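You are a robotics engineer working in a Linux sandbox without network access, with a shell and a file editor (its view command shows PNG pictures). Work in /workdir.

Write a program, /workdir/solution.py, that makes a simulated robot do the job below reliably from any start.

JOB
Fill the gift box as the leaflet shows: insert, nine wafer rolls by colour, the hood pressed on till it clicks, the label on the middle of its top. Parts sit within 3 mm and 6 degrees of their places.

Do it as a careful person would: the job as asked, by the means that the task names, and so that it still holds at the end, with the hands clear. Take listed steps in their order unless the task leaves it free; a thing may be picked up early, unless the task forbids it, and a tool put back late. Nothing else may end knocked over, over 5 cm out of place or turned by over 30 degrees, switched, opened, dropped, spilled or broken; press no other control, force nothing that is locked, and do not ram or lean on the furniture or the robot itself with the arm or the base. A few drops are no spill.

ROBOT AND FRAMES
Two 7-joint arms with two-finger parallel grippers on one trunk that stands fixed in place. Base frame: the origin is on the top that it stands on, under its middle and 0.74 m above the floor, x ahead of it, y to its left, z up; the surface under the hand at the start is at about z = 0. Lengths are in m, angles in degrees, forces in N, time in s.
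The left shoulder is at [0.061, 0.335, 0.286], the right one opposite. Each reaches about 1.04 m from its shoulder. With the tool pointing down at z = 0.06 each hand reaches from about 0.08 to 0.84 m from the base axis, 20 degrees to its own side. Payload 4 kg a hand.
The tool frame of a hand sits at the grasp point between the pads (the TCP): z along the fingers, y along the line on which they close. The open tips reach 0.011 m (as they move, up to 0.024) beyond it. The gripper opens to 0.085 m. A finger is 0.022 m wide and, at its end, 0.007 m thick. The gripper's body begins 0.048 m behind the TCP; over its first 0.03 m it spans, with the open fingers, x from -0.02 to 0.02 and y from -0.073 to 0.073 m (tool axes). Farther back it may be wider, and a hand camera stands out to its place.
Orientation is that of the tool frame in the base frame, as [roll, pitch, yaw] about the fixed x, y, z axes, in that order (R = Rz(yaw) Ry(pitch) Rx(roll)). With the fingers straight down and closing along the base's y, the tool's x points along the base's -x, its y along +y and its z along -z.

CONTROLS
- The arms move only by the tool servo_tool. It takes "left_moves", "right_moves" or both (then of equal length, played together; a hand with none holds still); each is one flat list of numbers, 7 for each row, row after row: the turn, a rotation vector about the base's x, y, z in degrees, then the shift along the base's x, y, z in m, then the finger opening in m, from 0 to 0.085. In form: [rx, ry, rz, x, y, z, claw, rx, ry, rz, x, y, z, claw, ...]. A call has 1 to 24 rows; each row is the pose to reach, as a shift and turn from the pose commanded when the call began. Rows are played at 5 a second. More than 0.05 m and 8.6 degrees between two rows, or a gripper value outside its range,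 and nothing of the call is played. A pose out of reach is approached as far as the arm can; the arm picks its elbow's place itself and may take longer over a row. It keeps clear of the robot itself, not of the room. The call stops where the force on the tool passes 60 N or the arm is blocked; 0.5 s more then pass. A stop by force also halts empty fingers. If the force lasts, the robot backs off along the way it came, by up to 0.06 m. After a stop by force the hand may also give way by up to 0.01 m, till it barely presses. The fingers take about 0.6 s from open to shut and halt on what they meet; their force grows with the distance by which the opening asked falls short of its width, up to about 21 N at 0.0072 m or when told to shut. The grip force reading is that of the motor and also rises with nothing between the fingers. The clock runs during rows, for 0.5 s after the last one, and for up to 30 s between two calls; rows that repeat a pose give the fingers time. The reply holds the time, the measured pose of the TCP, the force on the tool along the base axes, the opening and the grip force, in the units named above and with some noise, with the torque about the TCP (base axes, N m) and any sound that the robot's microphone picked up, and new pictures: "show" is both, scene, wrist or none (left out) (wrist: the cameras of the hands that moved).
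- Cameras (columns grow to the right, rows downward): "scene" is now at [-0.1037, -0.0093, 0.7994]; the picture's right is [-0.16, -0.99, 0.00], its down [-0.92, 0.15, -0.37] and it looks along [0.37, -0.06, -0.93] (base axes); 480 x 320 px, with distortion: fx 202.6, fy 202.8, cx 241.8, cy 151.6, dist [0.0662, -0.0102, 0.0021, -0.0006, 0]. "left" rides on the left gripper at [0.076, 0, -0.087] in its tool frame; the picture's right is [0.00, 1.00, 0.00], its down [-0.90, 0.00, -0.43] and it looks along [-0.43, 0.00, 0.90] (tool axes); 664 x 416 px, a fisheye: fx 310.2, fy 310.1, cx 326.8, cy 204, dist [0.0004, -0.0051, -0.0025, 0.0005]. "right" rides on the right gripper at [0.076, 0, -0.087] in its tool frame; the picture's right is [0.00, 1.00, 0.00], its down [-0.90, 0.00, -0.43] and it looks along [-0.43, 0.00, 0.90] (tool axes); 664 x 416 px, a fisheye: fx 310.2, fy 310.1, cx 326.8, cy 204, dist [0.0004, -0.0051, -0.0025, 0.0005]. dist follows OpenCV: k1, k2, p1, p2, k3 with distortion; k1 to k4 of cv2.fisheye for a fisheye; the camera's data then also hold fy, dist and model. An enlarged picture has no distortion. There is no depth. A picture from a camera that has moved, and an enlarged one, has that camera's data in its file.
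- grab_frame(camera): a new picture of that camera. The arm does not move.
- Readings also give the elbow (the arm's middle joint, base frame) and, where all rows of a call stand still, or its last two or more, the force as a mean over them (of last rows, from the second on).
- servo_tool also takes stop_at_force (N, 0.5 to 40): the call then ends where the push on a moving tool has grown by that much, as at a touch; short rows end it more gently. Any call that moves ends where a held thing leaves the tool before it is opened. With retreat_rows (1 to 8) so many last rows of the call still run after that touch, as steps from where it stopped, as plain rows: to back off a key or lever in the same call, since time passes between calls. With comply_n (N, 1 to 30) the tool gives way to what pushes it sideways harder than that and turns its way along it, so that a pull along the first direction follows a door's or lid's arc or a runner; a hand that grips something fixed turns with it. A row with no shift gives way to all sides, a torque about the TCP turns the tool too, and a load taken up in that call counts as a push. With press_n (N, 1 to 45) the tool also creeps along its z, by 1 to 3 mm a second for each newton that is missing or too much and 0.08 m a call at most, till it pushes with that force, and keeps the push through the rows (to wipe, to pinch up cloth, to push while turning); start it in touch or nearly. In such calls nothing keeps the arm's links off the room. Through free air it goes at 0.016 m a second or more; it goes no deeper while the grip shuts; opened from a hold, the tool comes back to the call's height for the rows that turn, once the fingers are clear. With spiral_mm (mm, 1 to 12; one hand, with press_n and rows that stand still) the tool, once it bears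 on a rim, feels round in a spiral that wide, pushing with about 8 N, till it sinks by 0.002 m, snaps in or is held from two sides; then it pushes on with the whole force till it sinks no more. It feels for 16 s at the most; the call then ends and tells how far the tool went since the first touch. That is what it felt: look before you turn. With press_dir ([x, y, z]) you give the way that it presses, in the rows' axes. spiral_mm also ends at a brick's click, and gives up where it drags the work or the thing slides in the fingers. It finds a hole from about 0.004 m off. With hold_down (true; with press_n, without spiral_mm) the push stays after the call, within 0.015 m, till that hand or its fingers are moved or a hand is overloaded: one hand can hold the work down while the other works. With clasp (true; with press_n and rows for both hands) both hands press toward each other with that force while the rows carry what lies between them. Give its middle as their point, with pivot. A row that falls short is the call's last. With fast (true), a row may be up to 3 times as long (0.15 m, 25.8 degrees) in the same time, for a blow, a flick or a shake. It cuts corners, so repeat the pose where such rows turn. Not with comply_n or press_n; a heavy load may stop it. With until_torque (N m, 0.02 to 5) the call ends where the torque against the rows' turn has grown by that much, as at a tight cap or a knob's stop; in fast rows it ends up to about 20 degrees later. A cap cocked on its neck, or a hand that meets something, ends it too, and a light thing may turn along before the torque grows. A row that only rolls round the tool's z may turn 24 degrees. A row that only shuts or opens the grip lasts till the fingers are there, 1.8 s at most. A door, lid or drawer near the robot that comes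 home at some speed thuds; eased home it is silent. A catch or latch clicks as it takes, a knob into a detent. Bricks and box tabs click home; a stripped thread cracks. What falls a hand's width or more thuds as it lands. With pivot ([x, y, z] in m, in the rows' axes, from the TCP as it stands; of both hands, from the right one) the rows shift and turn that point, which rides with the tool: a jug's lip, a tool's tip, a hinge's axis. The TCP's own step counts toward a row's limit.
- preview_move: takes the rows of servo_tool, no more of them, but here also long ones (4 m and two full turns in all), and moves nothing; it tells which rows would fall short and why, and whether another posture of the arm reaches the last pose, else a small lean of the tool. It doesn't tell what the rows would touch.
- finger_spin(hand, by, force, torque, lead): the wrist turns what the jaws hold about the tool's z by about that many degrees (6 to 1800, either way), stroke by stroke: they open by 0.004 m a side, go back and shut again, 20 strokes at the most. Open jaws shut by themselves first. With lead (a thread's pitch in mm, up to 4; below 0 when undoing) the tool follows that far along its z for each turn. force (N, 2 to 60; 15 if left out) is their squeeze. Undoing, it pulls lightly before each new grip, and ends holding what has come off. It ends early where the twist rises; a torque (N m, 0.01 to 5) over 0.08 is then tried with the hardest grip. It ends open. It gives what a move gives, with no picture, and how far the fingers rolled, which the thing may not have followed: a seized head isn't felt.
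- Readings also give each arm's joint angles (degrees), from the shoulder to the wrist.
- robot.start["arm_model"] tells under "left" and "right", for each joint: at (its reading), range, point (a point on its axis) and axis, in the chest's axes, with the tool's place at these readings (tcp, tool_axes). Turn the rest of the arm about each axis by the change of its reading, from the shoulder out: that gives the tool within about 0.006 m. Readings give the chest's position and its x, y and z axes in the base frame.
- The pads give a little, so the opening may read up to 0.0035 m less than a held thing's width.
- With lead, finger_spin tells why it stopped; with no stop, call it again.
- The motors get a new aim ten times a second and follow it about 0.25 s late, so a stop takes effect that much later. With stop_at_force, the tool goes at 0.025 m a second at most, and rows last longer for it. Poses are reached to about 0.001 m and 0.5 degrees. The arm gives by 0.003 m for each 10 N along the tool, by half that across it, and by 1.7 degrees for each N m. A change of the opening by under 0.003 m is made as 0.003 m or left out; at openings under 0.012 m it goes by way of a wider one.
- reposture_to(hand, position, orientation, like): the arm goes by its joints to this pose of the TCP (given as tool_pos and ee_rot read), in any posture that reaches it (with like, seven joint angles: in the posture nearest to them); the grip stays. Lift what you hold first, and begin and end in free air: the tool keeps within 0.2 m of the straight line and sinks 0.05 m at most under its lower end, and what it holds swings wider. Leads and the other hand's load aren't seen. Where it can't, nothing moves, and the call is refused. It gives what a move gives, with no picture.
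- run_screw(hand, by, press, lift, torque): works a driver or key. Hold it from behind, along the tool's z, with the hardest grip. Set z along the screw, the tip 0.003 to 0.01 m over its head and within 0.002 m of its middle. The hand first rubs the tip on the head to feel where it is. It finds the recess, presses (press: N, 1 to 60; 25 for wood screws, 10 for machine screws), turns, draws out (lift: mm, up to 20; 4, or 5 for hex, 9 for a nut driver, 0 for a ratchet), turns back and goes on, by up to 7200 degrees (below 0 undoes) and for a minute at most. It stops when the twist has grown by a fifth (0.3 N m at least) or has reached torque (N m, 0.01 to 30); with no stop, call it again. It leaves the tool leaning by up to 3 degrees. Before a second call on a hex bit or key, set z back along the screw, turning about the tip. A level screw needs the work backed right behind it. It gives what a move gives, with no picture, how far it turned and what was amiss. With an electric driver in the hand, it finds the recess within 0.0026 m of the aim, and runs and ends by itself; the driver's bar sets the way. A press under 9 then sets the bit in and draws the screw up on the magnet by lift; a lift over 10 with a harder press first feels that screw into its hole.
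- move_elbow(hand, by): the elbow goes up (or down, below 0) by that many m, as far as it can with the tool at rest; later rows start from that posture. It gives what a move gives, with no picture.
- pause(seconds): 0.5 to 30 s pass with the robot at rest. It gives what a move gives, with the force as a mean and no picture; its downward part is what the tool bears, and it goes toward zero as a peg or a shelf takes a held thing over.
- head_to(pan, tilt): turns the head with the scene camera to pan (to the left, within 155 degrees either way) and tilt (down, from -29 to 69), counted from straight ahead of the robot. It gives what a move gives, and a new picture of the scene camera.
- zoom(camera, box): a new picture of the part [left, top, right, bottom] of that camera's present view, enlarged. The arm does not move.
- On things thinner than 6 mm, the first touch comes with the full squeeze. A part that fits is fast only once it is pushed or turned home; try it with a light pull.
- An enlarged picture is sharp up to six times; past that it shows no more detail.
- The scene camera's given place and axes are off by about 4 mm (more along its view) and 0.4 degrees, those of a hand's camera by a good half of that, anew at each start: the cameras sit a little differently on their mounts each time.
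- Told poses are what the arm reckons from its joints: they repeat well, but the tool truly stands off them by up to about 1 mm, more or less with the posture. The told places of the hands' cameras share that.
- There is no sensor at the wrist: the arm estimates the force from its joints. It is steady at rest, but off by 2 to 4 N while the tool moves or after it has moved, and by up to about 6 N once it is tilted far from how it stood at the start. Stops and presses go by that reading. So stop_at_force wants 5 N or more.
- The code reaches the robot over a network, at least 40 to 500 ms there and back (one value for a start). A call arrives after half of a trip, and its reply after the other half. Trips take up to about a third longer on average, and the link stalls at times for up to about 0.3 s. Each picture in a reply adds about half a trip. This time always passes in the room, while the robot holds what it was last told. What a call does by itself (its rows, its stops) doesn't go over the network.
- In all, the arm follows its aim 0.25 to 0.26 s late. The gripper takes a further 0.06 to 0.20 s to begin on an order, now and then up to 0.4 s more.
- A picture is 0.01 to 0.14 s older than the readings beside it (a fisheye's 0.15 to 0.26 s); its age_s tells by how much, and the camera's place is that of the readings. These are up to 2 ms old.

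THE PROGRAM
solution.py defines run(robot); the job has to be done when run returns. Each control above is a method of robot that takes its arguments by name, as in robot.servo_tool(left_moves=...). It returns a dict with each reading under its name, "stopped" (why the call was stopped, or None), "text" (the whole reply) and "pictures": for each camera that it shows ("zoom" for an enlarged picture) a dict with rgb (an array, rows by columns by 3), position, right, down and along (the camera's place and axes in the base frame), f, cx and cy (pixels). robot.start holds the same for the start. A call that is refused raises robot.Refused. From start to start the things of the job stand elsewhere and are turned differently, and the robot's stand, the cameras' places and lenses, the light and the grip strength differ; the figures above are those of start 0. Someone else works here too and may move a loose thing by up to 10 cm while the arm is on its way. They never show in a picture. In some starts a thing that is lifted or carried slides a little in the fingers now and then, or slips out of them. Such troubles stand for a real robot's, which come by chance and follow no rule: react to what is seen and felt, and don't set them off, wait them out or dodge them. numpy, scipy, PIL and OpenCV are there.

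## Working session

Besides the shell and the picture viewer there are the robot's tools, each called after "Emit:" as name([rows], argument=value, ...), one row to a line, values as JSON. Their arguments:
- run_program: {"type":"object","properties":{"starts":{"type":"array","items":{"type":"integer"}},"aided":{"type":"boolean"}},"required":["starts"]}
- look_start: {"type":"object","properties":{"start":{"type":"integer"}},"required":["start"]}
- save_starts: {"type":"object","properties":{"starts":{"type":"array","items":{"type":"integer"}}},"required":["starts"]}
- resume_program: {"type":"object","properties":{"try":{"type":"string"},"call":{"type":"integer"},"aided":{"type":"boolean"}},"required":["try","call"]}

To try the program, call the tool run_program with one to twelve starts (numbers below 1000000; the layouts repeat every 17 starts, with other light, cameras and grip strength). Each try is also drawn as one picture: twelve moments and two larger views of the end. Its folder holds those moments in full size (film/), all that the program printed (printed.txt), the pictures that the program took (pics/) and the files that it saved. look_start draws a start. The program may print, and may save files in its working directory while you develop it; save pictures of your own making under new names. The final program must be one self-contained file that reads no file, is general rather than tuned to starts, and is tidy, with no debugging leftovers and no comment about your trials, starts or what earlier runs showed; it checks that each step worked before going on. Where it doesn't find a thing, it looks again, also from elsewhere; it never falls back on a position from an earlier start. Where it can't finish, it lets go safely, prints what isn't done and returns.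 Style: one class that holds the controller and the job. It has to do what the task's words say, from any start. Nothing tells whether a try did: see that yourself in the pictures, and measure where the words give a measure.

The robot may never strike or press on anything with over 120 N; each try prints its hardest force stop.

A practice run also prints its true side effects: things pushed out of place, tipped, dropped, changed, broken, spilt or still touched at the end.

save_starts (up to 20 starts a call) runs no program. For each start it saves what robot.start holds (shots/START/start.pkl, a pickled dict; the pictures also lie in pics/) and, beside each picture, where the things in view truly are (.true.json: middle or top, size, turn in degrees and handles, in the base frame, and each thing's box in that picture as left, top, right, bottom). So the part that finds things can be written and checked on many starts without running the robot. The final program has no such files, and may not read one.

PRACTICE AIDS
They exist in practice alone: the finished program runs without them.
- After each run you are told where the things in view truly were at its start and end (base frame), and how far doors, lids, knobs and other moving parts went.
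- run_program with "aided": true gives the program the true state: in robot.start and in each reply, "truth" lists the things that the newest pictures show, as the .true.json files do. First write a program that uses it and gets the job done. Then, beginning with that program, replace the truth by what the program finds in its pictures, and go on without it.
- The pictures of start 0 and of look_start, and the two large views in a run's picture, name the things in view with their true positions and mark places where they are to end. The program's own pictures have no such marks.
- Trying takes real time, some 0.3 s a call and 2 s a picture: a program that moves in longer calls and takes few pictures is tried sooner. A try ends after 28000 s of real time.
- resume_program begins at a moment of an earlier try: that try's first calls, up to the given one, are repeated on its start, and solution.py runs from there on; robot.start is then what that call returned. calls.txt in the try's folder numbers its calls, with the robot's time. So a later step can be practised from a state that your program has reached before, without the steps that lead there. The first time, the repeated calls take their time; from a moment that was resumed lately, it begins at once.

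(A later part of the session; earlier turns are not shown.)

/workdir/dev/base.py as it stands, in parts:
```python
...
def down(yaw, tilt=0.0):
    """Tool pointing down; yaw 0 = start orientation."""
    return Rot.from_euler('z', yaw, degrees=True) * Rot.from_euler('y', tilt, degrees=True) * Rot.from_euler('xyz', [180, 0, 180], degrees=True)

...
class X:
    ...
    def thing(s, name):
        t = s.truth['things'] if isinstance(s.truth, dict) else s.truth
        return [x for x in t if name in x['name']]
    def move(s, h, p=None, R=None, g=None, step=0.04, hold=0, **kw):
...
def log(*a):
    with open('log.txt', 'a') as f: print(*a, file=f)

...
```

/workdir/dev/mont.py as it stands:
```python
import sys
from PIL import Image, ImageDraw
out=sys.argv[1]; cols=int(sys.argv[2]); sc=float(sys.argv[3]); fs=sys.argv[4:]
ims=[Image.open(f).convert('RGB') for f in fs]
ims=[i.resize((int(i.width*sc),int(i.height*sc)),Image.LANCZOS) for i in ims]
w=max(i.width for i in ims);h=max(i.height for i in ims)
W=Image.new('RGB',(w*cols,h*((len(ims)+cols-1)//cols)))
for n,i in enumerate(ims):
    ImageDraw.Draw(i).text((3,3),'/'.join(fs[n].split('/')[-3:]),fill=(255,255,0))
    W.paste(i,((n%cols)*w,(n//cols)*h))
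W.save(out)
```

View /workdir/pics/a.png

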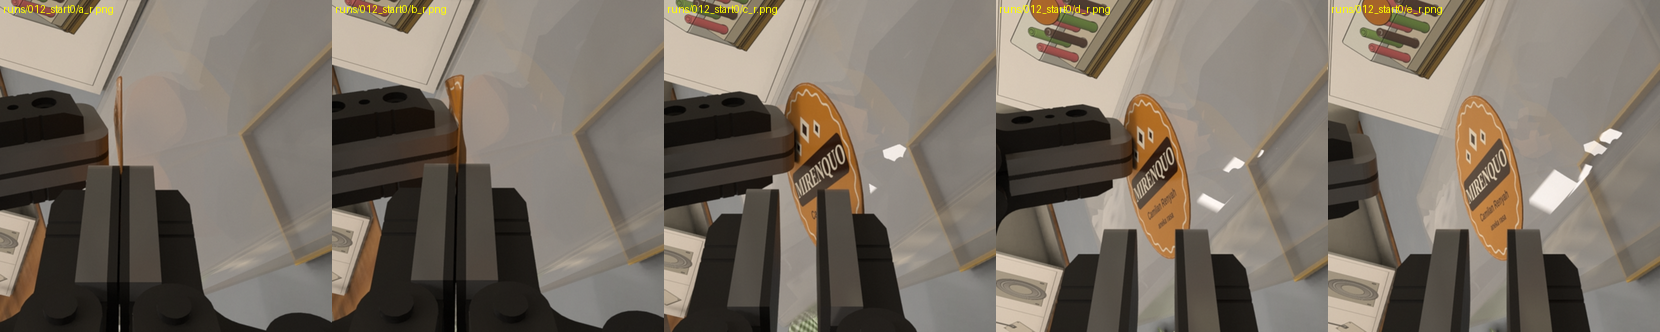

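```bash
cd /workdir
cat dev/base.py > solution.py; cat >> solution.py <<'EOF'

def run(robot):
    x = X(robot)
    pickle.dump(robot.start['truth'], open('truth.pkl','wb'))
    x.move('left', [0.36, 0.335, 0.33], down(0))
    h = 'right'
    x.move(h, x.cmd[h][0]*[0,1,0]+[0.36, 0, 0.33])
    x.go(h, [0.36, -0.335, 0.33], down(-90))
    def views(name, c, z, half, j7s=(120, 0, -120)):
        az = np.degrees(np.arctan2(c[1]+0.33, c[0]-0.06))
        x.move(h, [c[0], c[1], 0.2]); 
        for k, j in enumerate(j7s):
            x.go(h, [c[0], c[1], z], down(az+180+j)); x.move(h, hold=2)
            x.aim(h, c, half, '%s%d' % (name, k))
        x.move(h, [c[0], c[1], 0.2])
    views('base', x.thing('base')[0]['centre'], 0.11, 160)
    views('insert', x.thing('insert')[0]['centre'], 0.13, 150, (-120, 0, 120))
    views('hood', x.thing('hood')[0]['centre'], 0.13, 160)
    c = np.array(x.thing('rack')[0]['centre'])
    views('rack', c+[0,0,0.06], 0.18, 160, (-90, 90))
    for tag, roll, tilt, g in (('p', x.thing('pink')[3], 0, 0.0135), ('c', x.thing('choc')[0], 25, 0.011), ('g', x.thing('green')[0], 0, 0.0)):
        c = np.array(roll['centre']); c[2] = 0.09
        R = down(180 if tag == 'c' else 90, -tilt); z = R.as_matrix()[:, 2]
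        p = c-[0, 0, 0.014]-0.024*z
        x.move(h, p+[0, 0, 0.08]); x.go(h, p+[0, 0, 0.08], R)
        x.move(h, p+[0, 0, 0.03], g=0.032, hold=2); x.aim(h, c-[0,0,0.02], 70, tag+'0')
        x.move(h, p, step=0.01, hold=2); x.st(h)
        x.move(h, g=g, hold=4); x.st(h, 'grip'); x.aim(h, c-[0,0,0.03], 70, tag+'1')
        x.move(h, p+[0, 0, 0.04], step=0.01); x.move(h, p+[0, 0, 0.1]); x.move(h, p+[0.0, 0.12, 0.1], hold=2); x.st(h, 'up')
        x.aim(h, c+[0,0.12,0.065], 70, tag+'2'); log([t for t in x.seen if 'roll' in t['name'] and t['centre'][2] > 0.06], p)
        x.move(h, p+[0, 0, 0.1]);  x.move(h, p+[0, 0, 0.03], hold=2); x.move(h, p, step=0.004, stop_at_force=5); x.st(h, 'back')
        x.move(h, g=0.03, hold=3); x.move(h, p+[0, 0, 0.08])
EOF
```

```text
(no output)
```

Emit:
run_program(starts=[9,1], aided=true)

```text
start 9: the program ran to its end; ended at 187 s after 112 calls; force stops 0; side effects: gift green broken; picture: runs/013_start9/film.png
truly, at the start (base frame, m): gift box base middle [0.311, -0.084, 0.01], turned -28.0 degrees; holed insert middle [0.245, 0.183, 0.015], turned 78.0 degrees; pink wafer roll middle [0.265, -0.268, 0.048], turned -90.0 degrees; pink wafer roll middle [0.265, -0.32, 0.048], turned -90.0 degrees; pink wafer roll middle [0.265, -0.372, 0.048], turned -90.0 degrees; pink wafer roll middle [0.315, -0.268, 0.048], turned -90.0 degrees; chocolate wafer roll middle [0.315, -0.32, 0.048], turned -90.0 degrees; chocolate wafer roll middle [0.315, -0.372, 0.048], turned -90.0 degrees; green wafer roll middle [0.365, -0.268, 0.048], turned -90.0 degrees; green wafer roll middle [0.365, -0.32, 0.048], turned -90.0 degrees; green wafer roll middle [0.365, -0.372, 0.048], turned -90.0 degrees; gift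 label middle [0.448, 0.015, 0.046], turned -99.0 degrees; clear hood middle [0.35, 0.142, 0.043], turned -99.0 degrees; leaflet middle [0.644, -0.021, 0.133], turned -90.0 degrees; label block middle [0.474, 0.011, 0.023], turned -99.0 degrees; roll rack middle [0.315, -0.32, 0.015], turned -90.0 degrees
truly, at the end (base frame, m): gift box base middle [0.311, -0.084, 0.01], turned -28.0 degrees; holed insert middle [0.245, 0.183, 0.015], turned 78.0 degrees; pink wafer roll middle [0.265, -0.268, 0.048], turned -90.0 degrees; pink wafer roll middle [0.265, -0.32, 0.048], turned -90.0 degrees; pink wafer roll middle [0.265, -0.372, 0.048], turned -90.0 degrees; pink wafer roll middle [0.315, -0.268, 0.048], turned -85.0 degrees; chocolate wafer roll middle [0.315, -0.319, 0.048], turned -90.0 degrees; chocolate wafer roll middle [0.315, -0.372, 0.048], turned -90.0 degrees; green wafer roll middle [0.365, -0.268, 0.048], turned -90.0 degrees; green wafer roll middle [0.365, -0.32, 0.048], turned -90.0 degrees; green wafer roll middle [0.365, -0.372, 0.048], turned -90.0 degrees; gift label middle [0.448, 0.015, 0.046], turned -99.0 degrees; clear hood middle [0.303, 0.106, 0.043], turned -101.0 degrees; roll rack middle [0.315, -0.32, 0.015], turned -90.0 degrees; label block middle [0.474, 0.011, 0.023], turned -99.0 degrees; tea towel middle [0.274, 0.47, 0.023], its own corners [[0.336, 0.571, 0.034], [0.222, 0.553, 0.001], [0.267, 0.422, 0.058], [0.37, 0.406, 0.005]], 26% lying open

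start 1: the program ran to its end; ended at 188 s after 112 calls; force stops 0; side effects: gift green broken; picture: runs/013_start1/film.png
truly, at the start (base frame, m): gift box base middle [0.293, -0.139, 0.01], turned 40.0 degrees; holed insert middle [0.23, 0.103, 0.015], turned -94.0 degrees; pink wafer roll middle [0.265, -0.268, 0.048], turned -90.0 degrees; pink wafer roll middle [0.265, -0.32, 0.048], turned -90.0 degrees; pink wafer roll middle [0.265, -0.372, 0.048], turned -90.0 degrees; pink wafer roll middle [0.315, -0.268, 0.048], turned -90.0 degrees; chocolate wafer roll middle [0.315, -0.32, 0.048], turned -90.0 degrees; chocolate wafer roll middle [0.315, -0.372, 0.048], turned -90.0 degrees; green wafer roll middle [0.365, -0.268, 0.048], turned -90.0 degrees; green wafer roll middle [0.365, -0.32, 0.048], turned -90.0 degrees; green wafer roll middle [0.365, -0.372, 0.048], turned -90.0 degrees; gift label middle [0.42, -0.031, 0.046], turned -89.0 degrees; clear hood middle [0.376, 0.118, 0.043], turned -70.0 degrees; label block middle [0.446, -0.031, 0.023], turned -89.0 degrees; leaflet middle [0.632, -0.025, 0.133], turned -90.0 degrees; roll rack middle [0.315, -0.32, 0.015], turned -90.0 degrees
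truly, at the end (base frame, m): gift box base middle [0.293, -0.139, 0.01], turned 40.0 degrees; holed insert middle [0.23, 0.103, 0.015], turned -94.0 degrees; pink wafer roll middle [0.265, -0.268, 0.048], turned -90.0 degrees; pink wafer roll middle [0.265, -0.32, 0.048], turned -90.0 degrees; pink wafer roll middle [0.265, -0.372, 0.048], turned -90.0 degrees; pink wafer roll middle [0.315, -0.268, 0.048], turned -90.0 degrees; chocolate wafer roll middle [0.315, -0.32, 0.048], turned -95.0 degrees; chocolate wafer roll middle [0.315, -0.372, 0.048], turned -90.0 degrees; green wafer roll middle [0.365, -0.268, 0.048], turned -103.0 degrees; green wafer roll middle [0.365, -0.32, 0.048], turned -90.0 degrees; green wafer roll middle [0.365, -0.372, 0.048], turned -90.0 degrees; gift label middle [0.42, -0.031, 0.046], turned -89.0 degrees; clear hood middle [0.376, 0.118, 0.043], turned -70.0 degrees; roll rack middle [0.315, -0.32, 0.015], turned -90.0 degrees; label block middle [0.446, -0.031, 0.023], turned -89.0 degrees; tea towel middle [0.274, 0.469, 0.023], its own corners [[0.337, 0.571, 0.034], [0.222, 0.553, 0.001], [0.267, 0.422, 0.058], [0.371, 0.406, 0.005]], 26% lying open
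```

```bash
cd /workdir; R=$(ls -d runs/*start9 | tail -1); grep -v '^go' $R/log.txt | cut -c1-220; python3 dev/mont.py pics/a.png 4 0.62 $R/[pcg][012].png $R/rack0.png $R/hood[01].png
```

```text
 120.2 [0.315, -0.268, 0.0999] [-179.9, 0.0, -90.1] F [-0.8, -0.3, -0.3] T [-0.09, -0.06, 0.12] gap 0.0317 0.0 []
grip 122.0 [0.3151, -0.268, 0.1] [-179.9, 0.1, -90.1] F [-0.7, -0.3, -0.2] T [-0.07, -0.06, 0.12] gap 0.0143 1.8 []
up 127.0 [0.3145, -0.1479, 0.1999] [-179.8, 0.0, -90.1] F [-0.3, 0.2, -2.2] T [-0.03, -0.05, 0.04] gap 0.0143 1.4 []
[{'name': 'pink wafer roll', 'centre': [0.314, -0.148, 0.146], 'size': [0.016, 0.016, 0.085], 'yaw': -85.0, 'tilt': 0, 'foot_top_z': [0.104, 0.189]}] [ 0.315 -0.268  0.1  ]
back 132.5 [0.3147, -0.2676, 0.1005] [-179.9, 0.1, -90.1] F [-2.2, -0.1, 1.3] T [-0.04, -0.31, 0.12] gap 0.0143 1.1 []
 145.8 [0.3249, -0.3196, 0.0982] [-180.0, 25.0, -0.1] F [0.2, 1.4, -0.1] T [-0.34, -0.01, 0.18] gap 0.0332 0.1 []
grip 148.2 [0.3249, -0.3196, 0.0982] [-180.0, 25.0, -0.1] F [0.2, 1.5, -0.2] T [-0.34, 0.0, 0.18] gap 0.0136 4.7 []
up 153.0 [0.3253, -0.2, 0.1981] [179.9, 25.0, -0.1] F [0.0, 0.9, -1.3] T [-0.32, -0.09, 0.18] gap 0.0136 5.0 []
[{'name': 'chocolate wafer roll', 'centre': [0.315, -0.199, 0.148], 'size': [0.016, 0.016, 0.085], 'yaw': -90.0, 'tilt': 0, 'foot_top_z': [0.105, 0.19]}] [ 0.32514284 -0.32        0.09775139]
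back 158.6 [0.3247, -0.3202, 0.0981] [180.0, 25.1, -0.1] F [-1.5, 1.7, 3.1] T [-0.27, -0.3, 0.2] gap 0.0136 4.8 []
 171.6 [0.3648, -0.2677, 0.0998] [-179.9, 0.1, -90.0] F [0.2, 1.1, -0.4] T [-0.18, 0.2, 0.07] gap 0.0328 0.0 []
grip 173.6 [0.3649, -0.2677, 0.1001] [-179.9, 0.2, -90.0] F [0.3, 1.1, 0.0] T [-0.17, 0.2, 0.07] gap 0.0084 20.6 []
up 178.6 [0.3651, -0.1474, 0.2003] [-179.9, 0.1, -90.0] F [-0.7, 0.1, -0.9] T [-0.13, -0.14, 0.01] gap 0.0079 20.8 []
[{'name': 'green wafer roll', 'centre': [0.365, -0.148, 0.148], 'size': [0.016, 0.016, 0.085], 'yaw': -90.0, 'tilt': 0, 'foot_top_z': [0.105, 0.19]}] [ 0.365 -0.268  0.1  ]
back 184.1 [0.3643, -0.2675, 0.1001] [-179.9, 0.1, -90.0] F [-1.0, 0.6, -1.8] T [-0.18, -0.2, 0.06] gap 0.0079 20.7 []
```

View /workdir/pics/a.png

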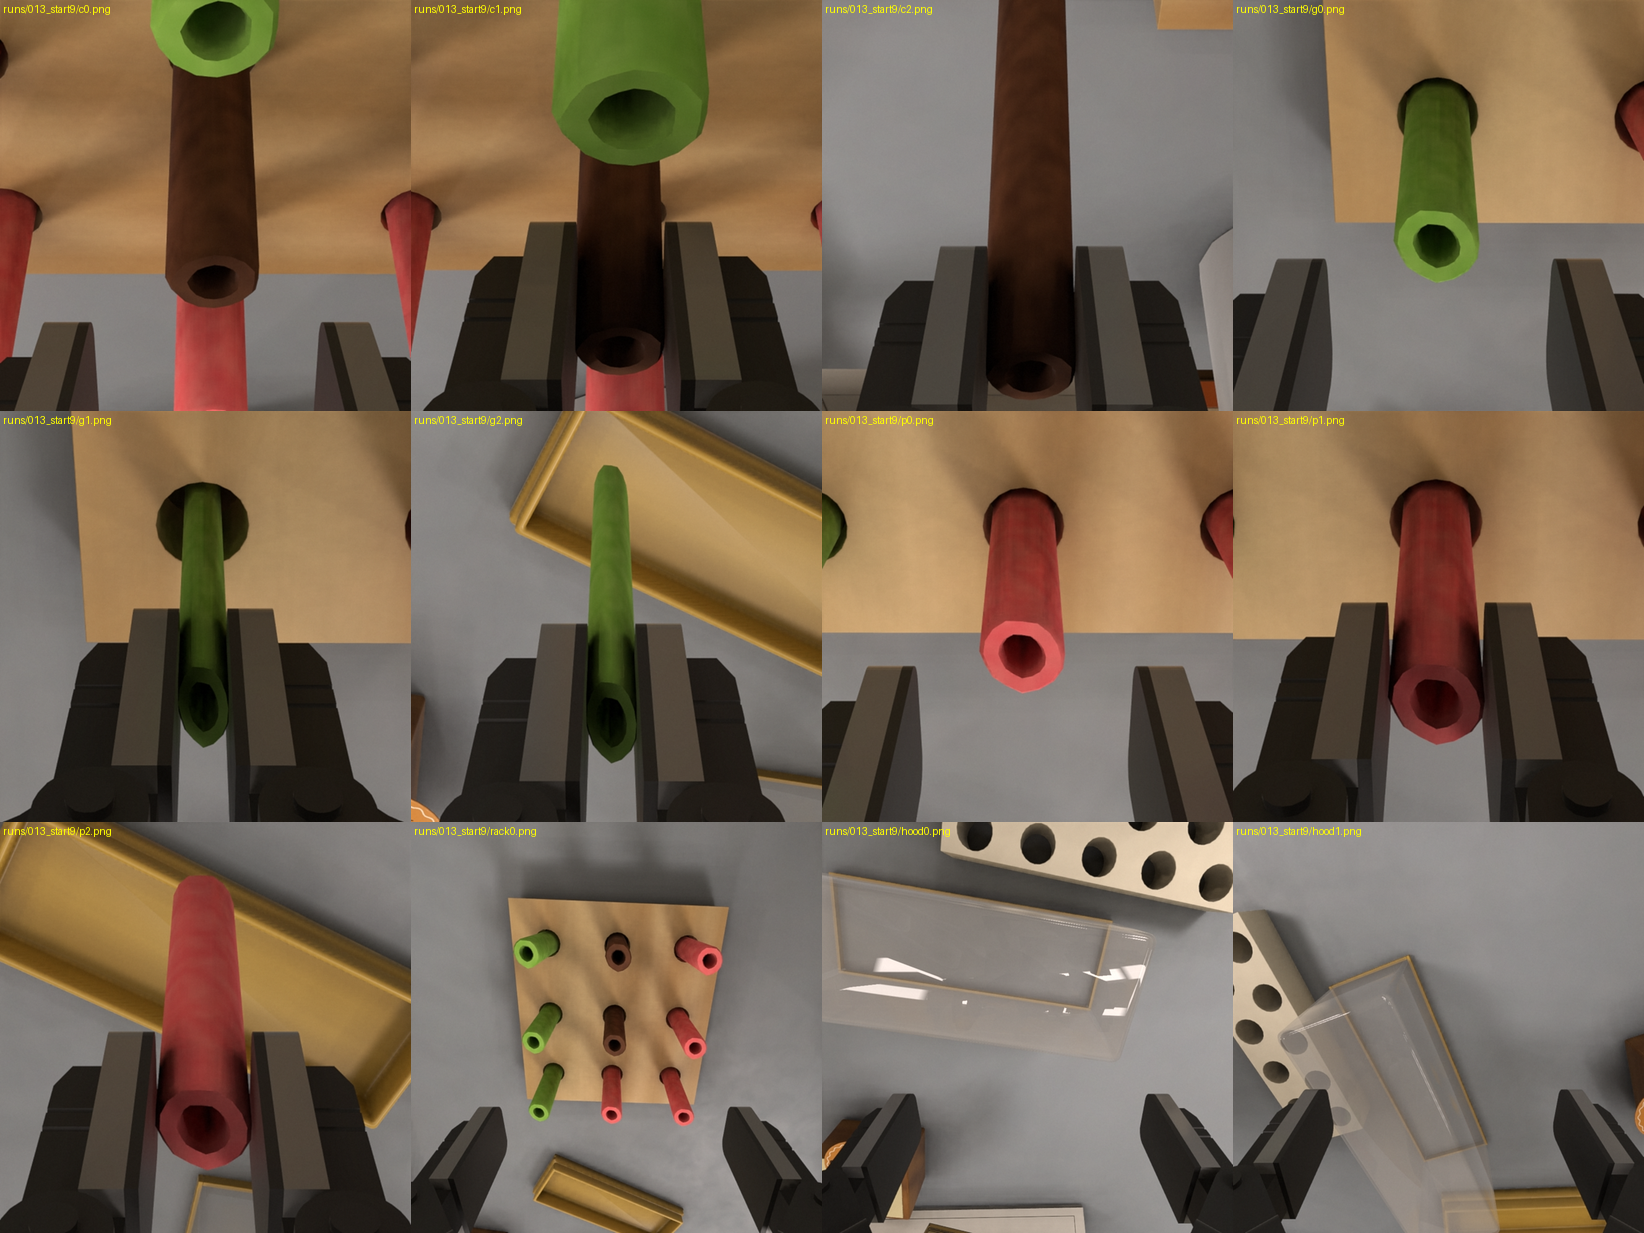

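```bash
cd /workdir && ls && ls dev runs && cat dev/base.py
```

```text
dev
pics
runs
shots
solution.py
start0
dev:
base.py
g1.py
mont.py
vis.py

runs:
002_start1
003_start0
004_start17
004_start18
004_start19
004_start20
004_start21
004_start22
004_start23
004_start24
004_start25
004_start26
004_start27
004_start28
005_start25
006_start1
007_start1
008_start0
009_start0
010_start0
011_start0
012_start0
013_start1
013_start9
import numpy as np, cv2, pickle
from scipy.spatial.transform import Rotation as Rot

def down(yaw, tilt=0.0):
    """Tool pointing down; yaw 0 = start orientation."""
    return Rot.from_euler('z', yaw, degrees=True) * Rot.from_euler('y', tilt, degrees=True) * Rot.from_euler('xyz', [180, 0, 180], degrees=True)

def project(pic, P):
    P = np.atleast_2d(P) - pic['position']
    x, y, z = P @ pic['right'], P @ pic['down'], P @ pic['along']
    d = pic.get('dist'); fy = pic.get('fy', pic['f'])
    if pic.get('model') == 'fisheye':
        r = np.hypot(x, y); t = np.arctan2(r, z)
        td = t * (1 + d[0]*t**2 + d[1]*t**4 + d[2]*t**6 + d[3]*t**8)
        s = td / np.maximum(r, 1e-9); a, b = x*s, y*s
    else:
        a, b = x/z, y/z
        if d is not None:
            r2 = a*a+b*b; k = 1+d[0]*r2+d[1]*r2**2+d[4]*r2**3
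            a, b = a*k+2*d[2]*a*b+d[3]*(r2+2*a*a), b*k+d[2]*(r2+2*b*b)+2*d[3]*a*b
    return np.stack([pic['cx']+pic['f']*a, pic['cy']+fy*b], 1)

class X:
    def __init__(s, robot):
        s.r = robot; s.last = robot.start
        s.cmd = {h: [np.array(robot.start[h+'_tool_pos']), Rot.from_euler('xyz', robot.start[h+'_ee_rot'], degrees=True), min(0.085, robot.start[h+'_finger_gap'])] for h in ('left', 'right')}
        s.n = 0
        s.truth = robot.start.get('truth')
    def thing(s, name):
        t = s.truth['things'] if isinstance(s.truth, dict) else s.truth
        return [x for x in t if name in x['name']]
    def move(s, h, p=None, R=None, g=None, step=0.04, hold=0, **kw):
        p0, R0, g0 = s.cmd[h]
        p = p0 if p is None else np.array(p, float); R = R0 if R is None else R; g = g0 if g is None else g
        rv = (R*R0.inv()).as_rotvec(degrees=True)
        n = max(1, int(np.ceil(max(np.linalg.norm(p-p0)/step, np.linalg.norm(rv)/8))))
        done = 0
        while done < n:
            m = min(24-hold, n-done)
            rows = []
            for i in list(range(1, m+1))+[m]*hold:
                rows += list(rv*i/n)+list((p-p0)*i/n)+[g]
            done += m
            k = dict(kw)
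            if done < n: k.pop('show', None)
            s.last = s.r.servo_tool(**{h+'_moves': [float(x) for x in rows]}, **k)
            if s.last['stopped']: break
        s.cmd[h] = [p, R, g]
        if s.last['stopped']:
            log('STOP', s.last['stopped'])
            s.cmd[h] = [np.array(s.last[h+'_tool_pos']), Rot.from_euler('xyz', s.last[h+'_ee_rot'], degrees=True), g]
        return s.last
    def save(s, name, pic):
        pickle.dump(pic, open(name+'.pkl', 'wb'))
        cv2.imwrite(name+'.png', pic['rgb'][..., ::-1])
    def zoom_at(s, cam, P, half, name):
        pic = s.r.grab_frame(camera=cam)['pictures'][cam]
        u, v = project(pic, P)[0]
        H, W = pic['rgb'].shape[:2]
        box = [max(0, u-half*1.5), max(0, v-half), min(W, u+half*1.5), min(H, v+half)]
        z = s.r.zoom(camera=cam, box=[int(b) for b in box])
        s.save(name, z['pictures']['zoom'])
        print(name, box, {k: v for k, v in z['pictures']['zoom'].items() if k != 'rgb'}, z['pictures']['zoom']['rgb'].shape)
        return z

def rotv(v): return Rot.from_rotvec(v).as_matrix()
def Rz(a): return rotv([0, 0, a])
def Ry(a): return rotv([0, a, 0])

class Kin:
    def __init__(s, m, chest):
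        pts = np.array(m['point']+[m['tcp']])+chest; ax = np.array(m['axis']); T = np.array(m['tool_axes']).T
        for i in range(6, -1, -1):
            R = rotv(-np.radians(m['at'][i])*ax[i]/np.linalg.norm(ax[i]))
            pts[i+1:] = (pts[i+1:]-pts[i])@R.T+pts[i]; ax[i+1:] = ax[i+1:]@R.T; T = R@T
        s.pts, s.ax, s.T = pts, ax, T
        s.sign = np.round(ax.sum(1)); s.lim = np.array(m['range'])
        s.S = np.array([*pts[0, :2], pts[1, 2]]); s.d = pts[5, 1]-pts[0, 1]
        s.L = (pts[3, 2]-pts[1, 2], pts[5, 2]-pts[3, 2], pts[7, 2]-pts[5, 2])
    def ik(s, p, R):
        L1, L2, L3 = s.L; v = p-L3*R[:, 2]-s.S
        rho = np.sqrt(max(v[0]**2+v[1]**2-s.d**2, 1e-9))
        c = (rho**2+v[2]**2-L1**2-L2**2)/(2*L1*L2)
        if abs(c) > 1: return []
        t1 = np.arctan2(v[1], v[0])-np.arctan2(s.d, rho); t4 = np.arccos(c)
        t2 = np.arctan2(rho, v[2])-np.arctan2(L2*np.sin(t4), L1+L2*c)
        W = (Rz(t1)@Ry(t2+t4)).T@R@s.T.T
        a, b, g = Rot.from_matrix(W).as_euler('ZYZ')
        out = []
        for w in ((a, b, g), (a+np.pi, -b, g+np.pi)):
            q = (np.degrees([t1, t2, 0, t4, *w])*s.sign+180) % 360-180
            if np.all(q > s.lim[:, 0]) and np.all(q < s.lim[:, 1]): out.append(q)
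        return sorted(out, key=lambda q: abs(q[4]))

def log(*a):
    with open('log.txt', 'a') as f: print(*a, file=f)

def _go(s, h, p, R, like=None):
    if not hasattr(s, 'kin'): s.kin = {k: Kin(s.r.start['arm_model'][k], np.array([0, 0, 0.2857])) for k in ('left', 'right')} if 'arm_model' in s.r.start else None
    q = s.kin[h].ik(np.array(p, float), R.as_matrix())
    t0 = s.last['time']
    s.last = s.r.reposture_to(hand=h, position=[float(v) for v in p], orientation=[float(v) for v in R.as_euler('xyz', degrees=True)], like=[float(v) for v in q[0]])
    s.cmd[h][:2] = [np.array(p, float), R]
    log('go', h, np.round(p, 4), 'like', q[0].round(1), 'got', s.last[h+'_joint angles'], s.last[h+'_tool_pos'], s.last[h+'_ee_rot'], 'dt %.1f' % (s.last['time']-t0), s.last['stopped'])
X.go = _go
def _st(s, h, tag=''):
    r = s.last
    log(tag, r['time'], r[h+'_tool_pos'], r[h+'_ee_rot'], 'F', r[h+'_contact_force'], 'T', r[h+'_ft_torque'], 'gap', r[h+'_finger_gap'], r[h+'_finger_force'],
        [l for l in r['text'].split('\n') if not any(k in l for k in ('time:', '_tool_pos', '_ee_rot', '_force', '_torque', '_gap', 'angles', '_elbow', 'chest', 'head pan', 'allow a turn', '_mean'))])
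X.st = _st
def _aim(s, cam, P, half, name):
    """zoom on world point using known tool pose"""
    if not hasattr(s, 'mount'):
        s.mount = {}
    g = s.r.grab_frame(camera=cam); pic = g['pictures'][cam]
    u, v = project(pic, np.array(P, float))[0]
    H, W = pic['rgb'].shape[:2]
    box = [max(0, u-half), max(0, v-half), min(W, u+half), min(H, v+half)]
    z = s.r.zoom(camera=cam, box=[int(b) for b in box])
    p = z['pictures']['zoom']; p['reply'] = {k: v for k, v in g.items() if k not in ('pictures', 'text')}
    p['last'] = {k: v for k, v in s.last.items() if k not in ('pictures', 'text', 'truth', 'arm_model')}; s.save(name, p)
    if z.get('truth'): s.seen = z['truth']
    return p
X.aim = _aim

def side(heading, tilt, flip=1):
    h, a = np.radians([heading, tilt])
    z = np.array([np.cos(h)*np.cos(a), np.sin(h)*np.cos(a), -np.sin(a)]); xx = flip*np.array([-np.sin(h), np.cos(h), 0])
    return Rot.from_matrix(np.stack([xx, np.cross(z, xx), z], 1))
def lookpose(target, az, elev, dist):
    """tool pose whose camera looks at target along azimuth az, elev deg below horizontal"""
    R = down(az, -(90-25.6-elev)); M = R.as_matrix()
    along = M@[-0.432, 0, 0.902]
    return np.array(target)-dist*along-M@[0.076, 0, -0.087], R
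```

```bash
cd /workdir && cat dev/vis.py && cat dev/g1.py && cat solution.py | sed -n '/^def run/,$p'
```

```text
import numpy as np, cv2, pickle
from scipy.spatial.transform import Rotation as Rot
from scipy.optimize import least_squares
from scipy.ndimage import map_coordinates, gaussian_filter1d
np.set_printoptions(precision=4, suppress=True, linewidth=160)
def load(f): return pickle.load(open(f if f.endswith('.pkl') else f+'.pkl', 'rb'))
def rotv(v): return Rot.from_rotvec(v).as_matrix()
def cam(pic, d=np.zeros(6)):
    A = np.stack([pic['right'], pic['down'], pic['along']], 1); u, _, vt = np.linalg.svd(A); A = u@vt
    return pic['position']+A@d[:3], A@rotv(d[3:])
def proj(pic, P, d=np.zeros(6)):
    c, A = cam(pic, d); Q = (P-c)@A
    return Q[:, :2]/Q[:, 2:]*pic['f']+[pic['cx'], pic['cy']]
def place(v, P): return P@(rotv([0, 0, v[2]])).T@rotv([*(v[4:6] if len(v) > 4 else (0, 0)), 0]).T+[v[0], v[1], v[3] if len(v) > 3 else 0]
def search(img, uv, n, rng, sig=1.0):
    s = np.arange(-rng, rng+.01, .5); t = n[:, ::-1]*[1, -1]
    pr = 0
    for k in (-1.5, 0, 1.5):
        q = uv[:, None]+s[None, :, None]*n[:, None]+k*t[:, None]
        pr = pr+map_coordinates(img, [q[..., 1], q[..., 0]], order=1, mode='nearest')/3
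    g = -gaussian_filter1d(pr, sig*2, axis=1, order=1, mode='nearest')
    i = np.clip(g.argmax(1), 1, len(s)-2); r = np.arange(len(uv))
    a, b, c = g[r, i-1], g[r, i], g[r, i+1]
    off = s[i]+.5*np.clip(.5*(a-c)/np.minimum(a-2*b+c, -1e-9), -1, 1)
    return uv+off[:, None]*n, b
def fit(pics, imgs, model, x0, rngs=(12, 6, 3, 3), prior=None):
    """model(x, k) -> P, P+tangent, camera delta; bright side on left of tangent (ccw)"""
    x = np.array(x0, float)
    for rng in rngs:
        obs = []
        for k, (pic, img) in enumerate(zip(pics, imgs)):
            P, Q, d = model(x, k); uv = proj(pic, P, d); t = proj(pic, Q, d)-uv; t /= np.linalg.norm(t, axis=1)[:, None]
            n = t[:, ::-1]*[-1, 1]
            m, s = search(img, uv, n, rng)
            ok = (s > .25*np.median(s)) & (uv > 3).all(1) & (uv < np.array(img.shape[::-1])-4).all(1)
            obs.append((m, n, ok))
        def res(x):
            r = []
            for k, (pic, (m, n, ok)) in enumerate(zip(pics, obs)):
                P, _, d = model(x, k); r.append((((m-proj(pic, P, d))*n).sum(1))[ok])
            if prior: r.append(prior(x))
            return np.concatenate(r)
        sol = least_squares(res, x, loss='cauchy', f_scale=max(.4, rng/8), x_scale='jac'); x = sol.x
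    return x, obs, sol
def draw(pic, pts, name, sc=2):
    im = cv2.resize(pic['rgb'][..., ::-1], None, fx=sc, fy=sc, interpolation=cv2.INTER_CUBIC)
    for uv, col in pts:
        for u, v in uv: cv2.circle(im, (int((u+.5)*sc*16-8), int((v+.5)*sc*16-8)), 16, col, -1, cv2.LINE_AA, 4)
    cv2.imwrite(name, im)
def circle(cx, cy, z, r, n=24, sgn=1):
    a = np.arange(n)*2*np.pi/n
    f = lambda a: np.stack([cx+r*np.cos(a), cy+r*np.sin(a), z+0*a], 1)
    return f(a), f(a+sgn*.01)
def rect(a, b, z, n=(30, 8), m=.004):
    P, Q = [], []
    for k, (u, v) in enumerate([((a, -b), (a, b)), ((a, b), (-a, b)), ((-a, b), (-a, -b)), ((-a, -b), (a, -b))]):
        u, v = np.array([*u, z]), np.array([*v, z]); e = (v-u)/np.linalg.norm(v-u)
        p = np.linspace(u+m*e, v-m*e, n[(k+1) % 2]); P.append(p); Q.append(p+e*1e-4)
    return np.concatenate(P), np.concatenate(Q)
from vis import *
for f,v0 in (('runs/007_start1/insert_top',[.23,.103,np.radians(-94)]),('runs/003_start0/wz_insert',[.193,.294,np.radians(-115)])):
    pic=load(f); img=pic['rgb'].astype(float).mean(2)
    def model(x,k):
        pitch,row,r,b=x[6:10]
        L=[circle((i-4)*pitch/2,-row if i%2==0 else row,0.03,r,sgn=-1) for i in range(9)]+[rect(.08,b,.03)]
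        return place(x[:6],np.concatenate([l[0] for l in L])),place(x[:6],np.concatenate([l[1] for l in L])),np.zeros(6)
    x,obs,sol=fit([pic],[img],model,v0+[0,0,0,.031,.0105,.009,.0235],rngs=(14,14,8,4,3))
    print(x*1000,np.degrees(x[[2,4,5]]),np.median(np.abs(sol.fun)),pic['f'],pic['cx'],pic['cy'])
draw(pic,[(proj(pic,model(x,0)[0]),(0,0,255))],'pics/a.png')
def run(robot):
    x = X(robot)
    pickle.dump(robot.start['truth'], open('truth.pkl','wb'))
    x.move('left', [0.36, 0.335, 0.33], down(0))
    h = 'right'
    x.move(h, x.cmd[h][0]*[0,1,0]+[0.36, 0, 0.33])
    x.go(h, [0.36, -0.335, 0.33], down(-90))
    def views(name, c, z, half, j7s=(120, 0, -120)):
        az = np.degrees(np.arctan2(c[1]+0.33, c[0]-0.06))
        x.move(h, [c[0], c[1], 0.2]); 
        for k, j in enumerate(j7s):
            x.go(h, [c[0], c[1], z], down(az+180+j)); x.move(h, hold=2)
            x.aim(h, c, half, '%s%d' % (name, k))
        x.move(h, [c[0], c[1], 0.2])
    views('base', x.thing('base')[0]['centre'], 0.11, 160)
    views('insert', x.thing('insert')[0]['centre'], 0.13, 150, (-120, 0, 120))
    views('hood', x.thing('hood')[0]['centre'], 0.13, 160)
    c = np.array(x.thing('rack')[0]['centre'])
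    views('rack', c+[0,0,0.06], 0.18, 160, (-90, 90))
    for tag, roll, tilt, g in (('p', x.thing('pink')[3], 0, 0.0135), ('c', x.thing('choc')[0], 25, 0.011), ('g', x.thing('green')[0], 0, 0.0)):
        c = np.array(roll['centre']); c[2] = 0.09
        R = down(180 if tag == 'c' else 90, -tilt); z = R.as_matrix()[:, 2]
        p = c-[0, 0, 0.014]-0.024*z
        x.move(h, p+[0, 0, 0.08]); x.go(h, p+[0, 0, 0.08], R)
        x.move(h, p+[0, 0, 0.03], g=0.032, hold=2); x.aim(h, c-[0,0,0.02], 70, tag+'0')
        x.move(h, p, step=0.01, hold=2); x.st(h)
        x.move(h, g=g, hold=4); x.st(h, 'grip'); x.aim(h, c-[0,0,0.03], 70, tag+'1')
        x.move(h, p+[0, 0, 0.04], step=0.01); x.move(h, p+[0, 0, 0.1]); x.move(h, p+[0.0, 0.12, 0.1], hold=2); x.st(h, 'up')
        x.aim(h, c+[0,0.12,0.065], 70, tag+'2'); log([t for t in x.seen if 'roll' in t['name'] and t['centre'][2] > 0.06], p)
        x.move(h, p+[0, 0, 0.1]);  x.move(h, p+[0, 0, 0.03], hold=2); x.move(h, p, step=0.004, stop_at_force=5); x.st(h, 'back')
        x.move(h, g=0.03, hold=3); x.move(h, p+[0, 0, 0.08])
```

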